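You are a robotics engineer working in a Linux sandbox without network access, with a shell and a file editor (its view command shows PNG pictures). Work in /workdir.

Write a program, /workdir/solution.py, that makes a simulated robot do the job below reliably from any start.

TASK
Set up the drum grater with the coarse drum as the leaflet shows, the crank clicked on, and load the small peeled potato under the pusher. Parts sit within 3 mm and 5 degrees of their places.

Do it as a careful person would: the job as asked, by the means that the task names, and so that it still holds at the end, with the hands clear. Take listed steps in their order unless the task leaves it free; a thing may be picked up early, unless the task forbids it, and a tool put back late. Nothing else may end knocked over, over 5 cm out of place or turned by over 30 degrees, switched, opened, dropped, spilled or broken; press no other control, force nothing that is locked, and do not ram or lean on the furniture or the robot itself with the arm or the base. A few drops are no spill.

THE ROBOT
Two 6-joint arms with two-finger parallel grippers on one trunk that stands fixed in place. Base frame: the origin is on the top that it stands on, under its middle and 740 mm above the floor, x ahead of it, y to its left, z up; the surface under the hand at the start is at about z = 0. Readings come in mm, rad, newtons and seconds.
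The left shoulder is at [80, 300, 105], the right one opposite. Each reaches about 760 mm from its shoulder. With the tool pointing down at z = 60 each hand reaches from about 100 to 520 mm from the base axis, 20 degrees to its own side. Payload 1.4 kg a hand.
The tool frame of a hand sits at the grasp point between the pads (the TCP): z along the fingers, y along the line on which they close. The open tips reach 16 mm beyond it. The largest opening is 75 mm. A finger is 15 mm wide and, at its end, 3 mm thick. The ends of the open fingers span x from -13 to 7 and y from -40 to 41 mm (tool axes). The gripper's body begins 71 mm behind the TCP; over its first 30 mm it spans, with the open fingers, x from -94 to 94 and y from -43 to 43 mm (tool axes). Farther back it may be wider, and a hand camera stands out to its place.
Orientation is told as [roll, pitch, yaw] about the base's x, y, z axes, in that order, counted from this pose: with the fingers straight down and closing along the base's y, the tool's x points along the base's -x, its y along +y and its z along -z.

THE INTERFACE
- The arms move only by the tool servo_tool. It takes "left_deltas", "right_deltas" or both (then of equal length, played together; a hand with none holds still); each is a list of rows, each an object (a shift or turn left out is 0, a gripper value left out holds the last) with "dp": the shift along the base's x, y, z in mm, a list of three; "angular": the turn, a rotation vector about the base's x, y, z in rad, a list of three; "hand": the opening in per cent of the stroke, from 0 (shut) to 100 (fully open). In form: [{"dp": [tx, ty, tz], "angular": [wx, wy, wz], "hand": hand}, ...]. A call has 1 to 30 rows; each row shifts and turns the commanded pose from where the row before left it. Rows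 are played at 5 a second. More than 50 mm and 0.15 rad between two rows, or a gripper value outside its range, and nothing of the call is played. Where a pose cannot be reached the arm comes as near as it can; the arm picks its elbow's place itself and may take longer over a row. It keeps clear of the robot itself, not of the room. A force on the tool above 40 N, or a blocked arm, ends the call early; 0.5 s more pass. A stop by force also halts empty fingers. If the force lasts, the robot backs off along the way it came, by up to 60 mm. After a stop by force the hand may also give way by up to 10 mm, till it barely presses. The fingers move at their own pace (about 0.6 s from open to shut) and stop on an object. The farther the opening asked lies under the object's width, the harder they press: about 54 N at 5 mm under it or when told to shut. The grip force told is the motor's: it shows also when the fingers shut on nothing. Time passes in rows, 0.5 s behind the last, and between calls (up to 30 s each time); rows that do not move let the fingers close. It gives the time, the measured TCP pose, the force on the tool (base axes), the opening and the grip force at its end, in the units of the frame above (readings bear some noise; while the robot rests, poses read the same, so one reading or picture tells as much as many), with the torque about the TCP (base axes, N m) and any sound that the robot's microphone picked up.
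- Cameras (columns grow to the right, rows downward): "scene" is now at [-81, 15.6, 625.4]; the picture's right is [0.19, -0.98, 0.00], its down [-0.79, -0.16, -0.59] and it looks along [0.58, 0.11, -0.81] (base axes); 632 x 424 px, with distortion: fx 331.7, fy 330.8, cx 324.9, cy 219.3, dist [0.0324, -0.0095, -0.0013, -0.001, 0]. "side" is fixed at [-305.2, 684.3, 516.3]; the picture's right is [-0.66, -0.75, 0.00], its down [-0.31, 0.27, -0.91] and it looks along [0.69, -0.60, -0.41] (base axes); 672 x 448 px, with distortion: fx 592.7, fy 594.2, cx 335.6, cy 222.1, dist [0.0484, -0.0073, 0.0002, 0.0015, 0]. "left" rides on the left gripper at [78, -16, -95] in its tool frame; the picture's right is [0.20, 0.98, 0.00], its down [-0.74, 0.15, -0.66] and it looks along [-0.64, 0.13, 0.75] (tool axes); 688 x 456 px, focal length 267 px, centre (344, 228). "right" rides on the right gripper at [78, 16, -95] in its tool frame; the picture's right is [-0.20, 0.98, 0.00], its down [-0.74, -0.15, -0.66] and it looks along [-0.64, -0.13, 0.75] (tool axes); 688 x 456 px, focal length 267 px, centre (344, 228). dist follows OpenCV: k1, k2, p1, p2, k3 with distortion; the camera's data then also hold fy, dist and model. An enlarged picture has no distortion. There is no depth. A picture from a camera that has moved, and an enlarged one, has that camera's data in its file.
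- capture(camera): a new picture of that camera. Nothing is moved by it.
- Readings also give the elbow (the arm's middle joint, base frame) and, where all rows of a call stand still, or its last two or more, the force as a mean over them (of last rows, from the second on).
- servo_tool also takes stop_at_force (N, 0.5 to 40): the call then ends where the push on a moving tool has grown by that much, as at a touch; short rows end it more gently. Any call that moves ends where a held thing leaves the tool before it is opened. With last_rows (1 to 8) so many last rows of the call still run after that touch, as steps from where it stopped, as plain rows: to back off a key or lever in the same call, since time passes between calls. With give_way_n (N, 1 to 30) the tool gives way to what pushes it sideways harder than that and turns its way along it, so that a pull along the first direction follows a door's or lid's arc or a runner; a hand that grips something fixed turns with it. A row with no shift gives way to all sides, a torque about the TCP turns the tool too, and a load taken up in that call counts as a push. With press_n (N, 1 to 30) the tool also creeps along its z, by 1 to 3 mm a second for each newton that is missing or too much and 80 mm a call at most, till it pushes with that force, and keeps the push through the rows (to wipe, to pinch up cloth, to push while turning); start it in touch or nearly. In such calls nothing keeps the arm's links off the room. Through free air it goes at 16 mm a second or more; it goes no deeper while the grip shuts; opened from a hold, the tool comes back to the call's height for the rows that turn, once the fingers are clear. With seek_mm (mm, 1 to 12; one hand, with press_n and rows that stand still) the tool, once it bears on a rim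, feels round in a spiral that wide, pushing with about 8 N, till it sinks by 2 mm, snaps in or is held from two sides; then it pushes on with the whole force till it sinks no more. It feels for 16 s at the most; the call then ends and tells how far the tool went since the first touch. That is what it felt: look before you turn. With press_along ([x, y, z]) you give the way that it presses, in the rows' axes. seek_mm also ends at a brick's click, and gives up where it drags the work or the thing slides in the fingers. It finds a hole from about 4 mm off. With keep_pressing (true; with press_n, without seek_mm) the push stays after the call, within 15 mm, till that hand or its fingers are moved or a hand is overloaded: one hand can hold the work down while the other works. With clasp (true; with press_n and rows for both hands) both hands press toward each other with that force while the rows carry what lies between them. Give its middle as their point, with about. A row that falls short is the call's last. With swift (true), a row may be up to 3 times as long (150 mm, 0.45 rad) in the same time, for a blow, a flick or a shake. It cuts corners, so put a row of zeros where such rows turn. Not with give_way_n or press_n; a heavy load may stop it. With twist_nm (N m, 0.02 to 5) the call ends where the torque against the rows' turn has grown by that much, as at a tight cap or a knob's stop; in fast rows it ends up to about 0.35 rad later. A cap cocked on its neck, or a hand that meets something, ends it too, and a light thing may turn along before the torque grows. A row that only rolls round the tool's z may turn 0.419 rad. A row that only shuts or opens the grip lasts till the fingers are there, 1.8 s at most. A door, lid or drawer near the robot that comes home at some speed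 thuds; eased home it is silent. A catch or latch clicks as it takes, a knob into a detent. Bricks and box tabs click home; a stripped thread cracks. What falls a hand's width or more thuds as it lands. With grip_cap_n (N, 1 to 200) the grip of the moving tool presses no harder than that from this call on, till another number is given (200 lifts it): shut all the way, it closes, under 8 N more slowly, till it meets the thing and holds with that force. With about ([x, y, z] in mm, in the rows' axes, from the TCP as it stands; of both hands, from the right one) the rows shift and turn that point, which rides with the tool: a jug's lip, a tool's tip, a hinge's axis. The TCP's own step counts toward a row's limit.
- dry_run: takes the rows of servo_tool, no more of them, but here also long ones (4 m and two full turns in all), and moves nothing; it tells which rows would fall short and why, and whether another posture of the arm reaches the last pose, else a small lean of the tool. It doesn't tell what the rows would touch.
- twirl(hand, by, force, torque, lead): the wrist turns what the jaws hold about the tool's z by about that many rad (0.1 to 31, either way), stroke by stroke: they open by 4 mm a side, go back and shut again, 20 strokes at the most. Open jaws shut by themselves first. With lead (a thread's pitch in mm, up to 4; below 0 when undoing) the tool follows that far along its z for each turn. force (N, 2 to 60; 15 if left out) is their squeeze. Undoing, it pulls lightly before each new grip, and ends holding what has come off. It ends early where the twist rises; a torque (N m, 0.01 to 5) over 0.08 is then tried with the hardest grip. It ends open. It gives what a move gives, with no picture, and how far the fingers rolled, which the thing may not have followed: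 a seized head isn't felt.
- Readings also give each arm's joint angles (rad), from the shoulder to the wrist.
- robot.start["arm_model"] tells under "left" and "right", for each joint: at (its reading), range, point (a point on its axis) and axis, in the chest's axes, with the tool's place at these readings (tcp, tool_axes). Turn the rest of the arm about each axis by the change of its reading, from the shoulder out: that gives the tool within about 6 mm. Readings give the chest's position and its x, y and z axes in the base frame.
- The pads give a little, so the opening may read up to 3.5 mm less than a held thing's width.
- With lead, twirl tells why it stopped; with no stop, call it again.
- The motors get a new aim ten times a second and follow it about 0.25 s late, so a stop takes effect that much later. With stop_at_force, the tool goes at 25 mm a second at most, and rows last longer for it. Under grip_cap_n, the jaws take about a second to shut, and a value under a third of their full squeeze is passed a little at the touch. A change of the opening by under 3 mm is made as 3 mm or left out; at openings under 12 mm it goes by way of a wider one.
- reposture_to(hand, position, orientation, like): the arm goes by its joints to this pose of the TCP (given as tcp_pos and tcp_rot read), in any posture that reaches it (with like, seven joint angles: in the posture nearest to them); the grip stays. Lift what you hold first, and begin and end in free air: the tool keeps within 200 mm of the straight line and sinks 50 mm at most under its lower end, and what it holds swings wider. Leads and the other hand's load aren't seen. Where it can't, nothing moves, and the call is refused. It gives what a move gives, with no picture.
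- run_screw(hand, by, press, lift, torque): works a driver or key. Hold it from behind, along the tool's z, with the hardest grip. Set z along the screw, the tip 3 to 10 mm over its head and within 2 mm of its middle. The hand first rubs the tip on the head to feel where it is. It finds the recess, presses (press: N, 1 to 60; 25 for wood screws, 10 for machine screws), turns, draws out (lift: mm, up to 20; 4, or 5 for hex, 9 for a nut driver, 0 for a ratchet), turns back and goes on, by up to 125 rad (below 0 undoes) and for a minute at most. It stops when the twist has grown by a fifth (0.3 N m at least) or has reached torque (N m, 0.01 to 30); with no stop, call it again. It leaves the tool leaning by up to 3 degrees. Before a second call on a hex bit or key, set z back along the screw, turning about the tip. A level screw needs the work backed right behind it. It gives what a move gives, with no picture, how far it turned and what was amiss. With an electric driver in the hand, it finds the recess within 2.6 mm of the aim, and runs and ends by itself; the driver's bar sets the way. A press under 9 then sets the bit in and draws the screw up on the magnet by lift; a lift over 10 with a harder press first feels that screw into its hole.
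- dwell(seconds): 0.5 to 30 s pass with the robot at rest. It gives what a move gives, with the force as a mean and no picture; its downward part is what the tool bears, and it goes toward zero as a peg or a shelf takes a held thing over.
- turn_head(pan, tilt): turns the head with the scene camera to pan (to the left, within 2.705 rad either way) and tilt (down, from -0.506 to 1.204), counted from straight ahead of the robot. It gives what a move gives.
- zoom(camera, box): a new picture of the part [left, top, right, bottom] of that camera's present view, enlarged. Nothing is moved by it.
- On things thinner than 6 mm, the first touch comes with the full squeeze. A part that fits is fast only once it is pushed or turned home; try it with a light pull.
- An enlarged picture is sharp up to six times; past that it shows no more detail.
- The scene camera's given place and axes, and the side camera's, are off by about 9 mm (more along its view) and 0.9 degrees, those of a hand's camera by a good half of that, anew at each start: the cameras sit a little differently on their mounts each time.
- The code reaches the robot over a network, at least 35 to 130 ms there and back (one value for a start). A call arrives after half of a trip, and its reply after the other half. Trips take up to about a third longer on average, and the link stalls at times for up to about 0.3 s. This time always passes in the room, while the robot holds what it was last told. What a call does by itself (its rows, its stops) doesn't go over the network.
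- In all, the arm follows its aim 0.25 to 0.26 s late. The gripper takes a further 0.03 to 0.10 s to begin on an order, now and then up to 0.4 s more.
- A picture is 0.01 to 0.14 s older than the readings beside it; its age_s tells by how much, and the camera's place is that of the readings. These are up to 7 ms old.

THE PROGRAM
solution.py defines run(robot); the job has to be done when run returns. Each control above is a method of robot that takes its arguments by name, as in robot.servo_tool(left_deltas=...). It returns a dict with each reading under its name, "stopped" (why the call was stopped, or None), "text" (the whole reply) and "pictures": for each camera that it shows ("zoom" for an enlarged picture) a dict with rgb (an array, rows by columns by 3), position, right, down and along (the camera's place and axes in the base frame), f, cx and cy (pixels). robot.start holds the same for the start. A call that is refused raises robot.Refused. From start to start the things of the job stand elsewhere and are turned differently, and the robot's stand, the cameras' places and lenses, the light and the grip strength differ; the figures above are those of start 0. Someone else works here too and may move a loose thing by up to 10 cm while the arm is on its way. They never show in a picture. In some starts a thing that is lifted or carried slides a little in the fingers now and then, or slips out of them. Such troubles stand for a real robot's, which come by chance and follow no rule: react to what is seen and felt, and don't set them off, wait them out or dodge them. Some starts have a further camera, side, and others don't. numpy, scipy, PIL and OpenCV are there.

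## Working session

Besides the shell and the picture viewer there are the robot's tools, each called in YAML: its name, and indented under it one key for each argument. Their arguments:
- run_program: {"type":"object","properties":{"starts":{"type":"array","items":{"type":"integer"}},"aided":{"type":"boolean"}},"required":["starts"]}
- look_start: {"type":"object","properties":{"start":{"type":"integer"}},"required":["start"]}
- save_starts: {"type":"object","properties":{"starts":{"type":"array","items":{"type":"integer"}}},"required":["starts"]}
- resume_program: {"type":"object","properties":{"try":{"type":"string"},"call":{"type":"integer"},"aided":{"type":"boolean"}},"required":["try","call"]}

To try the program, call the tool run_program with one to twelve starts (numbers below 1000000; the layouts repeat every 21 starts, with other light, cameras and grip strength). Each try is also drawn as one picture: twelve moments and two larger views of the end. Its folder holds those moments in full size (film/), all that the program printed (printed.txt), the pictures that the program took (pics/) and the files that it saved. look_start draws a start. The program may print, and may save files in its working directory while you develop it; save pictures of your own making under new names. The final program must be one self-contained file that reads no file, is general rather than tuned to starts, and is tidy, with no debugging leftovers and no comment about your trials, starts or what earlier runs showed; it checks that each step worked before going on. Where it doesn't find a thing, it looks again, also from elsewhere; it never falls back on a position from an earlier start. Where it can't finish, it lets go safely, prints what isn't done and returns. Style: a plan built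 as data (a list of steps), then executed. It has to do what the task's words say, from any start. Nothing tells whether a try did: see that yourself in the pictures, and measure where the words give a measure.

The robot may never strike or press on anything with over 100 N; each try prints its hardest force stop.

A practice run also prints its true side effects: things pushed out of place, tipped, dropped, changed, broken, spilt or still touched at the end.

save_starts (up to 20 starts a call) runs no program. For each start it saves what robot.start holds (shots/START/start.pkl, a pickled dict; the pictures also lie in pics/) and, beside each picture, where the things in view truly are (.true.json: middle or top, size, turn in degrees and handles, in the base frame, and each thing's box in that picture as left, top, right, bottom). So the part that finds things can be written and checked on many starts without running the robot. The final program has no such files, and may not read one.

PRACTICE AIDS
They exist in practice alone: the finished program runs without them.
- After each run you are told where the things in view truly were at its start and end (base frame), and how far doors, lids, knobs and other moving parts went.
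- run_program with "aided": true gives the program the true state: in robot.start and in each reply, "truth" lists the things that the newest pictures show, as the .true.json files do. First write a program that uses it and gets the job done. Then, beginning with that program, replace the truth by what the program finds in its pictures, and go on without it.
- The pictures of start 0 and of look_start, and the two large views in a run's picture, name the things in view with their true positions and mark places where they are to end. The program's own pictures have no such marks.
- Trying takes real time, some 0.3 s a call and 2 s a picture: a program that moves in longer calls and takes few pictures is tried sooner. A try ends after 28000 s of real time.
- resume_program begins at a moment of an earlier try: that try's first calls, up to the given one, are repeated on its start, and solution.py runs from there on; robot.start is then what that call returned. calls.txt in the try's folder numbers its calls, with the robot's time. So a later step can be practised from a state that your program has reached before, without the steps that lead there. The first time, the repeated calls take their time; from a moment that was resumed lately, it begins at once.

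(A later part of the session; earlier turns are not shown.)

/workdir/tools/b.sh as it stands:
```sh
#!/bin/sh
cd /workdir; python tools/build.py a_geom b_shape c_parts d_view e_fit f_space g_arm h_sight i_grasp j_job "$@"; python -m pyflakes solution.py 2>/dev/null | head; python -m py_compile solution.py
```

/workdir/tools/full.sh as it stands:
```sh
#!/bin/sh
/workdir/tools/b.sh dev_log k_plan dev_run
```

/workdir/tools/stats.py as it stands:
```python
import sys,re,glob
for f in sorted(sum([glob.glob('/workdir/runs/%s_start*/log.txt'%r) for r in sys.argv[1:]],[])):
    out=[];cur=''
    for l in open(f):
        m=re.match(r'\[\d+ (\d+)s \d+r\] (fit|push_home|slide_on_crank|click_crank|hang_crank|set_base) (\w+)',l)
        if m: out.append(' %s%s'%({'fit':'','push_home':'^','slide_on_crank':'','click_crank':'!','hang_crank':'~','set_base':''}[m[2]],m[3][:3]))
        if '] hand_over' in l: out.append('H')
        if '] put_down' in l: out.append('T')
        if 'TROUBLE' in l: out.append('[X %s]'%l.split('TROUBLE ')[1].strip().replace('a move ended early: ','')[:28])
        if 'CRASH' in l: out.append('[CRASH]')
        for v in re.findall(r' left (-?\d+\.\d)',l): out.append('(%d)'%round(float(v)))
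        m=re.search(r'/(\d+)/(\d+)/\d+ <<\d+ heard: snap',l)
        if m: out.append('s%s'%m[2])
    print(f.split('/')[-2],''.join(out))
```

```bash
sleep 45; cat /workdir/view/o1.txt; ps aux | grep t25 | head -3
```

```text
pin Counter({1: 75, None: 15, 0.6: 6, 0.2: 4}) [('9', [-31, -147], 10.0), ('9', [-63, -159], 10.0), ('2', [-85, -270], 10.0), ('2', [-93, -36], 0), ('12', [-126, -124], 0), ('12', [45, -109], 0), ('12', [-57, -135], 10.0), ('12', [-140, -213], 0), ('12', [-94, -192], 0), ('12', [21, -155], 10.0), ('6', [-62, -161], 10.0), ('6', [-80, -74], 0), ('6', [-153, -113], 0), ('6', [-127, -102], 0)]
agent     8955  0.0  0.0   7696  3200 ?        S    04:54   0:00 timeout 500 python t25.py pin,potato,drum
agent     8994  0.0  0.0   4320  2676 ?        S    04:56   0:00 grep t25
```

```bash
cd /workdir; sleep 60; cat view/o1.txt | cut -c1-400; pkill -f t25.py; tools/full.sh
```

```text
pin Counter({1: 75, None: 15, 0.6: 6, 0.2: 4}) [('9', [-31, -147], 10.0), ('9', [-63, -159], 10.0), ('2', [-85, -270], 10.0), ('2', [-93, -36], 0), ('12', [-126, -124], 0), ('12', [45, -109], 0), ('12', [-57, -135], 10.0), ('12', [-140, -213], 0), ('12', [-94, -192], 0), ('12', [21, -155], 10.0), ('6', [-62, -161], 10.0), ('6', [-80, -74], 0), ('6', [-153, -113], 0), ('6', [-127, -102], 0)]
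```

run_program:
  starts: [45,49,51,53,57]

```text
start 45: the program ran to its end; ended at 1090 s after 819 calls; force stops 0; side effects: none; picture: runs/030_start45/film.png
truly, at the start (base frame, mm): drum grater base middle [236.0, -127.0, 52.0], turned -90.0 degrees; small steel bowl middle [359.0, 184.0, 34.0], turned -92.0 degrees; grater housing middle [387.0, -318.0, 88.0], turned -65.0 degrees; locking pin middle [235.0, -300.0, 31.0], turned -86.0 degrees; coarse grating drum middle [250.0, 60.0, 41.0], turned 42.0 degrees; small peeled potato middle [232.0, 169.0, 31.0], turned 48.0 degrees; potato pusher middle [397.0, -460.0, 47.0], turned -10.0 degrees; grater crank middle [254.0, -423.0, 21.0], turned 1.0 degrees; orange napkin middle [274.0, 369.0, 17.0], its own corners [[375.0, 436.0, 1.0], [328.0, 362.0, 1.0], [208.0, 280.0, 1.0], [163.0, 383.0, 1.0]], 28% lying open; drum grater leaflet middle [556.0, 135.0, 133.0], turned -87.0 degrees; drum board middle [308.0, 115.0, 12.0], turned -92.0 degrees; fine grating drum middle [355.0, 55.0, 41.0], turned 42.0 degrees; housing board middle [307.0, -364.0, 13.0], turned -89.0 degrees
truly, at the end (base frame, mm): drum grater base middle [236.0, -127.0, 52.0], turned -90.0 degrees; small steel bowl middle [238.0, -92.0, 38.0], turned -109.0 degrees; grater housing middle [236.0, -171.0, 158.0], turned -90.0 degrees; locking pin middle [231.0, -172.0, 91.0], turned -91.0 degrees; coarse grating drum middle [236.0, -176.0, 141.0], turned -1.0 degrees; small peeled potato middle [232.0, 169.0, 31.0], turned 48.0 degrees; potato pusher middle [399.0, -460.0, 47.0], turned -9.0 degrees; grater crank middle [448.0, -384.0, 12.0], turned -119.0 degrees; orange napkin middle [274.0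, 369.0, 17.0], its own corners [[375.0, 436.0, 1.0], [328.0, 362.0, 1.0], [208.0, 280.0, 1.0], [163.0, 383.0, 1.0]], 28% lying open; housing board middle [307.0, -364.0, 13.0], turned -89.0 degrees
Trouble: the crank is not where it was.
Trouble: a move ended early: stopped in row 5 (right hand): the held thing left the tool; the commanded pose is now the measured one.
Trouble: the crank is not to be seen.
Trouble: the crank is not to be seen.
Trouble: a move ended early: stopped in row 10 (right hand): the held thing left the tool; the commanded pose is now the measured one.
Trouble: no hand can bring the crank to its place.
Not done: push the crank on the shaft.
Not done: click the crank home.
Not done: hang the crank straight down.
Not done: load the potato.
Not done: set the pusher in the hopper.
Not done: ease the pusher down on the potato.

start 49: the program ran to its end; ended at 1234 s after 992 calls; force stops 0; side effects: none; picture: runs/030_start49/film.png
truly, at the start (base frame, mm): drum grater base middle [278.0, -137.0, 52.0], turned -85.0 degrees; small steel bowl middle [348.0, 187.0, 35.0], turned -93.0 degrees; grater housing middle [374.0, -311.0, 88.0], turned 92.0 degrees; locking pin middle [248.0, -330.0, 31.0], turned -86.0 degrees; coarse grating drum middle [239.0, 63.0, 41.0], turned 88.0 degrees; small peeled potato middle [193.0, 194.0, 31.0], turned -108.0 degrees; potato pusher middle [355.0, -462.0, 47.0], turned 12.0 degrees; grater crank middle [265.0, -452.0, 21.0], turned 0.0 degrees; orange napkin middle [274.0, 369.0, 17.0], its own corners [[375.0, 437.0, 1.0], [328.0, 362.0, 1.0], [208.0, 281.0, 1.0], [163.0, 383.0, 1.0]], 28% lying open; drum grater leaflet middle [531.0, 157.0, 133.0], turned -91.0 degrees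; sev press leaflet middle [557.0, -323.0, 133.0], turned -90.0 degrees; housing board middle [319.0, -394.0, 13.0], turned -90.0 degrees; drum board middle [296.0, 118.0, 12.0], turned -93.0 degrees; fine grating drum middle [344.0, 58.0, 41.0], turned 88.0 degrees
truly, at the end (base frame, mm): drum grater base middle [278.0, -138.0, 52.0], turned -85.0 degrees; small steel bowl middle [274.0, -101.0, 38.0], turned -85.0 degrees; grater housing middle [282.0, -181.0, 158.0], turned -83.0 degrees; locking pin middle [277.0, -182.0, 91.0], turned -84.0 degrees; coarse grating drum middle [283.0, -185.0, 141.0], turned -173.0 degrees; small peeled potato middle [281.0, -180.0, 188.0], turned -150.0 degrees; potato pusher middle [281.0, -182.0, 246.0], turned 97.0 degrees; grater crank middle [291.0, -250.0, 115.0], turned -41.0 degrees; orange napkin middle [274.0, 369.0, 17.0], its own corners [[375.0, 437.0, 1.0], [328.0, 362.0, 1.0], [208.0, 281.0, 1.0], [163.0, 383.0, 1.0]], 28% lying open; housing board middle [319.0, -394.0, 13.0], turned -90.0 degrees

start 51: the program ran to its end; ended at 1220 s after 954 calls; force stops 0; side effects: none; picture: runs/030_start51/film.png
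truly, at the start (base frame, mm): drum grater base middle [337.0, 54.0, 52.0], turned 166.0 degrees; small steel bowl middle [406.0, 346.0, 35.0], turned -90.0 degrees; grater housing middle [429.0, -149.0, 88.0], turned -89.0 degrees; locking pin middle [286.0, -159.0, 31.0], turned -86.0 degrees; coarse grating drum middle [303.0, 216.0, 41.0], turned 90.0 degrees; small peeled potato middle [296.0, 344.0, 31.0], turned -70.0 degrees; potato pusher middle [452.0, -276.0, 47.0], turned 57.0 degrees; grater crank middle [304.0, -281.0, 21.0], turned 1.0 degrees; fine grating drum middle [408.0, 216.0, 41.0], turned 90.0 degrees; drum board middle [358.0, 274.0, 12.0], turned -90.0 degrees; housing board middle [358.0, -223.0, 13.0], turned -89.0 degrees; drum grater leaflet middle [616.0, 283.0, 133.0], turned -86.0 degrees; sev press leaflet middle [607.0, -173.0, 133.0], turned -90.0 degrees; orange napkin middle [324.0, 519.0, 17.0], its own corners [[425.0, 587.0, 1.0], [378.0, 512.0, 1.0], [258.0, 430.0, 1.0], [213.0, 533.0, 1.0]], 28% lying open
truly, at the end (base frame, mm): drum grater base middle [309.0, 31.0, 52.0], turned -89.0 degrees; small steel bowl middle [310.0, 67.0, 38.0], turned -50.0 degrees; grater housing middle [309.0, -13.0, 158.0], turned -87.0 degrees; locking pin middle [304.0, -13.0, 91.0], turned -88.0 degrees; coarse grating drum middle [310.0, -17.0, 141.0], turned -175.0 degrees; small peeled potato middle [310.0, -15.0, 188.0], turned -168.0 degrees; potato pusher middle [308.0, -12.0, 245.0], turned 92.0 degrees; grater crank middle [313.0, -82.0, 116.0], turned -55.0 degrees; orange napkin middle [324.0, 519.0, 17.0], its own corners [[425.0, 586.0, 1.0], [378.0, 512.0, 1.0], [258.0, 430.0, 1.0], [213.0, 533.0, 1.0]], 28% lying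 open
Trouble: the base is not where it was.
Trouble: the potato is not where it was.
Trouble: a move ended early: stopped in row 9 (right hand): the held thing left the tool; the commanded pose is now the measured one.

start 53: the program ran to its end; ended at 1171 s after 867 calls; force stops 0; side effects: none; picture: runs/030_start53/film.png
truly, at the start (base frame, mm): drum grater base middle [334.0, 36.0, 52.0], turned 14.0 degrees; small steel bowl middle [406.0, 346.0, 35.0], turned -90.0 degrees; grater housing middle [442.0, -195.0, 88.0], turned -133.0 degrees; locking pin middle [286.0, -152.0, 31.0], turned -89.0 degrees; coarse grating drum middle [303.0, 216.0, 41.0], turned 90.0 degrees; small peeled potato middle [224.0, 283.0, 22.0], turned -80.0 degrees; potato pusher middle [394.0, -324.0, 47.0], turned 169.0 degrees; grater crank middle [298.0, -275.0, 21.0], turned -2.0 degrees; fine grating drum middle [408.0, 216.0, 41.0], turned 90.0 degrees; drum board middle [358.0, 274.0, 12.0], turned -90.0 degrees; housing board middle [354.0, -219.0, 13.0], turned -92.0 degrees; drum grater leaflet middle [619.0, 309.0, 133.0], turned -91.0 degrees; sev press leaflet middle [607.0, -173.0, 133.0], turned -90.0 degrees; orange napkin middle [324.0, 519.0, 17.0], its own corners [[425.0, 587.0, 1.0], [378.0, 512.0, 1.0], [258.0, 430.0, 1.0], [213.0, 533.0, 1.0]], 28% lying open
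truly, at the end (base frame, mm): drum grater base middle [322.0, 29.0, 52.0], turned -90.0 degrees; small steel bowl middle [323.0, 64.0, 38.0], turned -68.0 degrees; grater housing middle [322.0, -15.0, 158.0], turned -88.0 degrees; locking pin middle [317.0, -17.0, 91.0], turned -88.0 degrees; coarse grating drum middle [322.0, -19.0, 141.0], turned -178.0 degrees; small peeled potato middle [319.0, -19.0, 189.0], turned -100.0 degrees; potato pusher middle [322.0, -15.0, 246.0], turned -88.0 degrees; grater crank middle [325.0, -85.0, 115.0], turned -7.0 degrees; orange napkin middle [324.0, 519.0, 17.0], its own corners [[425.0, 587.0, 1.0], [378.0, 512.0, 1.0], [258.0, 430.0, 1.0], [213.0, 533.0, 1.0]], 28% lying open
Trouble: a move ended early: stopped in row 9 (right hand): the held thing left the tool; the commanded pose is now the measured one.

start 57: the program ran to its end; ended at 1229 s after 909 calls; force stops 0; side effects: none; picture: runs/030_start57/film.png
truly, at the start (base frame, mm): drum grater base middle [242.0, -130.0, 52.0], turned -77.0 degrees; small steel bowl middle [356.0, 196.0, 35.0], turned -89.0 degrees; grater housing middle [373.0, -128.0, 41.0], turned -89.0 degrees; locking pin middle [240.0, -312.0, 31.0], turned -87.0 degrees; coarse grating drum middle [254.0, 65.0, 41.0], turned 91.0 degrees; small peeled potato middle [140.0, 76.0, 20.0], turned -95.0 degrees; potato pusher middle [408.0, -533.0, 41.0], turned 11.0 degrees; grater crank middle [256.0, -435.0, 21.0], turned -1.0 degrees; sev press leaflet middle [557.0, -323.0, 133.0], turned -90.0 degrees; housing board middle [310.0, -377.0, 13.0], turned -91.0 degrees; orange napkin middle [274.0, 369.0, 17.0], its own corners [[375.0, 437.0, 1.0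], [328.0, 362.0, 1.0], [208.0, 280.0, 1.0], [163.0, 383.0, 1.0]], 28% lying open; drum grater leaflet middle [558.0, 187.0, 133.0], turned -94.0 degrees; drum board middle [309.0, 123.0, 12.0], turned -89.0 degrees; fine grating drum middle [359.0, 66.0, 41.0], turned 91.0 degrees
truly, at the end (base frame, mm): drum grater base middle [248.0, -129.0, 52.0], turned -89.0 degrees; small steel bowl middle [246.0, -91.0, 38.0], turned -122.0 degrees; grater housing middle [249.0, -173.0, 158.0], turned -89.0 degrees; locking pin middle [244.0, -175.0, 91.0], turned -89.0 degrees; coarse grating drum middle [249.0, -177.0, 141.0], turned -179.0 degrees; small peeled potato middle [248.0, -175.0, 188.0], turned -167.0 degrees; potato pusher middle [248.0, -173.0, 245.0], turned 91.0 degrees; grater crank middle [251.0, -243.0, 116.0], turned -14.0 degrees; orange napkin middle [274.0, 369.0, 17.0], its own corners [[375.0, 437.0, 1.0], [328.0, 362.0, 1.0], [208.0, 280.0, 1.0], [163.0, 383.0, 1.0]], 28% lying open; housing board middle [310.0, -377.0, 13.0], turned -91.0 degrees
Trouble: the housing lies otherwise than it seemed.
Trouble: the pin is not where it was.
```

```bash
cd /workdir/tools; python stats.py 030; sed -n '/slide_on_crank/,$p' ../runs/030_start45/log.txt | grep -v '^ *\. (' | sed 's/ fin\[[^]]*\]//; s/ [a-z]*<[^>]*>//g' | cut -c1-180 | head -100
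```

```text
030_start45  bow(0) hou(-3) pinH(0) ^pin dru(0) ^dru cra[X the crank is not where it wa] cra[X stopped in row 5 (right hand] cra[X the crank is not to be seen] cra[X the crank is not to be seen] craT[X stopped in row 10 (right han] cra[X no hand can bring the crank ]
030_start49  bow(0) houH(-3) pinH(27)(35)(34)(0) ^pin dru(-1) ^dru cra(-7)s14 ~cra pot(-1) pus(21)(0)
030_start51  bas[X the base is not where it was] bow(0) hou(-2) pin(2) ^pin dru(-2) ^dru cra(-4)s12 ~cra pot[X the potato is not where it w] pot(-2) pus[X stopped in row 9 (right hand] pus(-2)
030_start53  bas bow(0) hou[X stopped in row 9 (right hand] hou(-2) pin(-2) ^pin dru(0) ^dru cra(-3)s10 ~cra pot(-2) pus(0)
030_start57  bas bow(0) hou[X the housing lies otherwise t] houH(-1) pinH(0) ^pin[X the pin is not where it was] ^pin dru(0) ^dru cra(-4)s12 pot(0) pus(0)
[532 658s 1056r] slide_on_crank crank
  . [3.2 3.2 5.2 5.2]
  [532 658s 1062r] pick right crank grip([ 44.   0. -52.] w21 back48)
    [537 673s 1076r] look 64 s:boa88,cra5 r:cra7 | cra 0.0/0.0
    [537 673s 1076r] TROUBLE the crank is not where it was
[537 673s 1076r] take_stock
  . boa75 boa61 bas56 fin64 pus67 pot52 hou78 bow73 dru59 pin82
  [553 684s 1099r] survey 65 missing [] bas[236,-127,52] pus[396,-459,47] pot[233,171,32] cra[320,-448,21]
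[553 684s 1099r] slide_on_crank crank
  . [5.5 5.5 5.  5. ]
  [553 684s 1100r] pick right crank grip([ 44.   0. -52.] w21 back48)
    [558 699s 1114r] look 66 s:boa76,cra61 r:cra47 | cra 0.9/0.7
    [566 705s 1122r] look 67 s:boa79,cra61 r:cra50 | cra 0.6/0.4
    [575 713s 1136r] look 68 s:boa77,cra61 r:cra49 | cra 0.5/0.1
    . opening 20.4
    [579 718s 1146r] look 69 s:cra71 r:cra54 | cra 1.0/0.9
  . seat 5.0
  [579 718s 1147r] bear_on drum 
    [587 738s 1179r] look 70 s:hou77,dru64,bow90,pin74 l:boa71,hou83,dru86,pin61 | dru 2.6/0.3
    [592 742s 1187r] look 71 s:hou77,dru63,bow88,pin72 l:boa76,hou83,dru83,pin60 | dru 0.4/0.1
    [601 749s 1200r] look 72 s:hou77,dru64,pin72 l:hou83,dru85,pin66 | dru 1.1/0.2
  [601 749s 1200r] push left drum 2
    . 10.7~0.0/0/6 5.6~1.9/0/7 5.5~2.1/0/9
  [604 753s 1208r] insert right left
    .>
    [607 759s 1223r] TROUBLE a move ended early: stopped in row 5 (right hand): the held thing left the tool; the commanded pose is now the measured one
[607 759s 1223r] take_stock
  [607 759s 1223r] withdraw right
    . opening 0.0
  . boa77 boa61 bas57 fin64 pus69 pot52 hou78 bow73 dru58 pin79
  [629 786s 1262r] survey 73 missing ['crank'] bas[236,-127,52] pus[396,-459,47] pot[233,171,32]
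  . boa77 boa60 bas59 fin63 pus71 pot52 hou77 bow73 dru59 pin83
  [643 800s 1284r] survey 74 missing ['crank'] bas[237,-127,52] pus[396,-459,47] pot[233,171,32]
  [654 820s 1306r] seek 75 left missing ['crank']
  [664 837s 1327r] seek 76 right missing ['crank']
[666 847s 1336r] slide_on_crank crank
  [666 847s 1336r] TROUBLE the crank is not to be seen
[666 847s 1336r] take_stock
  . boa77 boa60 bas59 fin63 pus71 pot52 hou78 bow73 dru60 pin82
  [676 847s 1346r] survey 77 missing ['crank'] bas[237,-127,52] pus[396,-459,47] pot[233,171,32]
  . boa77 boa61 bas59 fin63 pus70 pot51 hou78 bow73 dru59 pin82
  [690 860s 1365r] survey 78 missing ['crank'] bas[237,-127,52] pus[396,-459,47] pot[233,171,32]
  [701 880s 1386r] seek 79 left missing ['crank']
  [710 896s 1406r] seek 80 right missing ['crank']
[712 908s 1416r] slide_on_crank crank
  [712 908s 1416r] TROUBLE the crank is not to be seen
[712 908s 1416r] take_stock
  . boa77 boa60 bas58 fin64 pus71 pot54 hou78 bow73 dru58 pin83
  [722 908s 1429r] survey 81 missing ['crank'] bas[237,-127,52] pus[396,-459,47] pot[233,171,32]
  . boa77 boa61 bas59 fin64 pus71 pot53 hou78 bow73 dru59 pin83
  [736 922s 1449r] survey 82 missing ['crank'] bas[237,-127,52] pus[396,-459,47] pot[233,171,32]
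  [747 942s 1470r] seek 83 left missing ['crank']
  [756 957s 1491r] seek 84 right missing []
[758 968s 1499r] slide_on_crank crank
  . [ 3.5  4.6 30.9  inf]
  [758 968s 1527r] pick right crank grip([ 44.   0. -52.] w21 back48)
    [763 1002s 1556r] look 85 s:hou83,cra54 r:cra51 | cra 5.0/2.8
    [769 1007s 1563r] look 86 s:hou83,cra55 r:cra54 | cra 1.6/0.8
    [781 1018s 1578r] look 87 s:hou83 r:cra41 | cra 2.0/1.1
    [789 1024s 1591r] look 88 s:hou83,cra50 r:cra41 | cra 0.9/0.1
    . opening 20.4
    [793 1030s 1603r] look 89 s:hou85,cra47 r:cra46 | cra 0.6/3.4
  . rest 30.9
  [793 1030s 1618r] put_down right 
    .>
    [794 1048s 1643r] TROUBLE a move ended early: stopped in row 10 (right hand): the held thing left the tool; the commanded pose is now the measured one
[794 1048s 1643r] take_stock
  [794 1048s 1643r] withdraw right
    . opening 0.0
  . boa79 boa60 bas57 fin64 pus71 pot51 hou78 bow73 dru60 pin81
  [809 1058s 1666r] survey 90 missing [] bas[237,-127,52] pus[396,-459,47] pot[233,171,32] cra[447,-384,13]
[809 1058s 1666r] slide_on_crank crank
  . [inf inf inf inf] [inf inf inf inf] [inf inf inf inf]
  [809 1058s 1759r] TROUBLE no hand can bring the crank to its place
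[809 1058s 1759r] take_stock
  . boa79 boa60 bas58 fin63 pus72 pot53 cra68 hou79 bow73 dru60 pin82
  [819 1058s 1789r] survey 91 missing [] bas[237,-127,52] pus[396,-459,47] pot[233,171,32] cra[447,-384,13]
[819 1058s 1789r] end MB 623 cpu 315
```

```bash
cd /workdir/runs; for s in 51 53 57; do echo == $s; grep -B5 -A5 TROUBLE 030_start$s/log.txt | grep -v '^ *\. (\|^  \. boa' | sed 's/ fin\[[^]]*\]//; s/ [a-z]*<[^>]*>//g' | cut -c1-190; done
```

```text
== 51
  [45 66s 115r] look 5 s:boa84,boa66,bas58 l:boa77,bas66 | bas 1.6/0.5
  . opening 49.9 [-4. -5. -0.][-0. -1. -3.] [ -6. -10.  -2.][  -1.   -2. -101.] [ -9. -14.  -2.][  -2.   -3. -171.] [-2. -7. -3.][  -3.   -3. -377.] [ 4. -1.  1.][  -2.   -3. -326.] [5. 4. 3
  [64 96s 175r] let_go left
  [69 103s 185r] look 6 s:boa59,bas55 l:boa66,boa86,bas6 | bas 3.7/0.9
  [69 103s 185r] TROUBLE the base is not where it was
[69 103s 185r] take_stock
  [82 116s 207r] survey 7 missing [] bas[309,31,52] hou[429,-149,88] bow[407,347,34] dru[304,218,39] pus[452,-276,47] pot[295,344,32] cra[305,-281,21] pin[286,-158,32]
[82 116s 207r] fit bowl
  . [1.3 1.3 1.4 1.4]
--
    [730 939s 1566r] look 79 s:boa88,pot37 l:pot40 | pot 1.1/0.1
    [739 946s 1575r] look 80 s:boa87,pot47 l:pot39 | pot 0.8/0.1
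    [747 955s 1585r] look 81 l:pot28 | pot 0.0/0.0
    [747 955s 1585r] TROUBLE the potato is not where it was
[747 955s 1585r] take_stock
  [762 969s 1605r] survey 82 missing [] pus[452,-276,47] bas[310,32,52] pot[295,344,32]
[762 969s 1605r] fit potato
  . [2.2 2.3 2.8 2.8]
--
    [849 1086s 1779r] look 94 s:boa86,pus70 r:boa48,pus61 | pus 1.5/0.3
    [857 1094s 1787r] look 95 s:boa89,pus64 r:boa38,pus58 | pus 0.6/0.7
    . opening 28.8>
    [859 1098s 1793r] TROUBLE a move ended early: stopped in row 9 (right hand): the held thing left the tool; the commanded pose is now the measured one
[859 1098s 1793r] take_stock
  [859 1098s 1793r] withdraw right
    . opening 0.0
  [874 1110s 1815r] survey 96 missing [] bas[310,32,52] pus[453,-293,47]
== 53
    [174 218s 366r] look 20 s:boa61,hou80 r:hou64 | hou 0.6/0.2
    [179 223s 373r] look 21 s:boa63,hou70 r:boa71,hou63 | hou 0.8/0.1
    . opening 53.6>
    [181 228s 379r] TROUBLE a move ended early: stopped in row 9 (right hand): the held thing left the tool; the commanded pose is now the measured one
[181 228s 379r] take_stock
  [181 228s 379r] withdraw right
    . opening 0.0
  [196 241s 407r] survey 22 missing [] bas[322,28,52] dru[304,217,39] pus[393,-324,47] pot[224,285,22] cra[298,-275,21] pin[286,-151,32] hou[446,-192,88]
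== 57
  [141 165s 313r] survey 18 missing [] bas[248,-129,52] dru[255,66,39] pus[408,-534,41] pot[140,77,22] cra[256,-435,21] pin[240,-312,31] hou[353,-175,41]
[141 165s 313r] fit housing
  . [2.2 2.2 9.9 inf]
  [141 165s 317r] pick right housing grip([22.  0. 62.] w63 back59)
    [146 194s 342r] look 19 s:boa61,bas75,hou65,bow89 r:boa55,bas60,hou65,bow14 | hou 1.5/0.7
    [146 194s 342r] TROUBLE the housing lies otherwise than it seemed
[146 194s 342r] take_stock
  [161 205s 363r] survey 20 missing [] bas[248,-129,52] dru[255,66,39] pus[408,-534,41] pot[140,77,22] cra[256,-435,21] pin[240,-312,31] hou[354,-175,41]
[161 205s 363r] fit housing
  . [ 2.2  2.3 11.7  inf]
--
  [417 575s 949r] survey 50 missing [] bas[248,-129,52] dru[255,66,39] pus[408,-534,41] pot[140,77,22] cra[256,-435,21]
[417 575s 949r] push_home pin
  [417 575s 949r] bear_on pin
    [423 597s 972r] look 51 s:boa82,bas56,hou68,bow70,pin74 r:bas55,hou19,bow23,pin24 | pin 3.6/4.4
    [423 597s 972r] TROUBLE the pin is not where it was
[423 597s 972r] take_stock
  [440 622s 1006r] survey 52 missing [] bas[248,-129,52] dru[255,66,39] pus[408,-534,41] pot[140,77,22] cra[256,-435,21]
[440 622s 1006r] push_home pin
  [440 622s 1006r] bear_on pin
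```

```bash
cd /workdir; ls; wc -l src/*.py; ls runs | tail -20; cat tools/full.sh tools/b.sh tools/build.py
```

```text
__pycache__
pics
runs
shots
solution.py
src
start0
tools
view
   166 src/a_geom.py
   206 src/b_shape.py
   231 src/c_parts.py
   175 src/d_view.py
    66 src/dev_basic.py
    16 src/dev_e1.py
    27 src/dev_e10.py
    24 src/dev_e2.py
    54 src/dev_e3.py
    35 src/dev_e4.py
    37 src/dev_e5.py
    24 src/dev_e6.py
    30 src/dev_e7.py
    27 src/dev_e8.py
    35 src/dev_e9.py
   105 src/dev_log.py
    11 src/dev_r1.py
    24 src/dev_r2.py
     7 src/dev_run.py
    18 src/dev_truth.py
   206 src/e_fit.py
   103 src/f_space.py
   294 src/g_arm.py
   416 src/h_sight.py
   256 src/i_grasp.py
   563 src/j_job.py
    42 src/k_plan.py
    23 src/kin0.py
  3221 total
025_start1
026_start1
026_start2
026_start6
026_start8
027_start6
028_start1
028_start2
028_start4
028_start8
029_start47
029_start52
029_start54
029_start6
029_start60
030_start45
030_start49
030_start51
030_start53
030_start57
#!/bin/sh
/workdir/tools/b.sh dev_log k_plan dev_run
#!/bin/sh
cd /workdir; python tools/build.py a_geom b_shape c_parts d_view e_fit f_space g_arm h_sight i_grasp j_job "$@"; python -m pyflakes solution.py 2>/dev/null | head; python -m py_compile solution.py
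import sys
open('/workdir/solution.py','w').write('\n\n'.join(open(f'/workdir/src/{n}.py').read().strip('\n')+'\n' for n in sys.argv[1:]))
```

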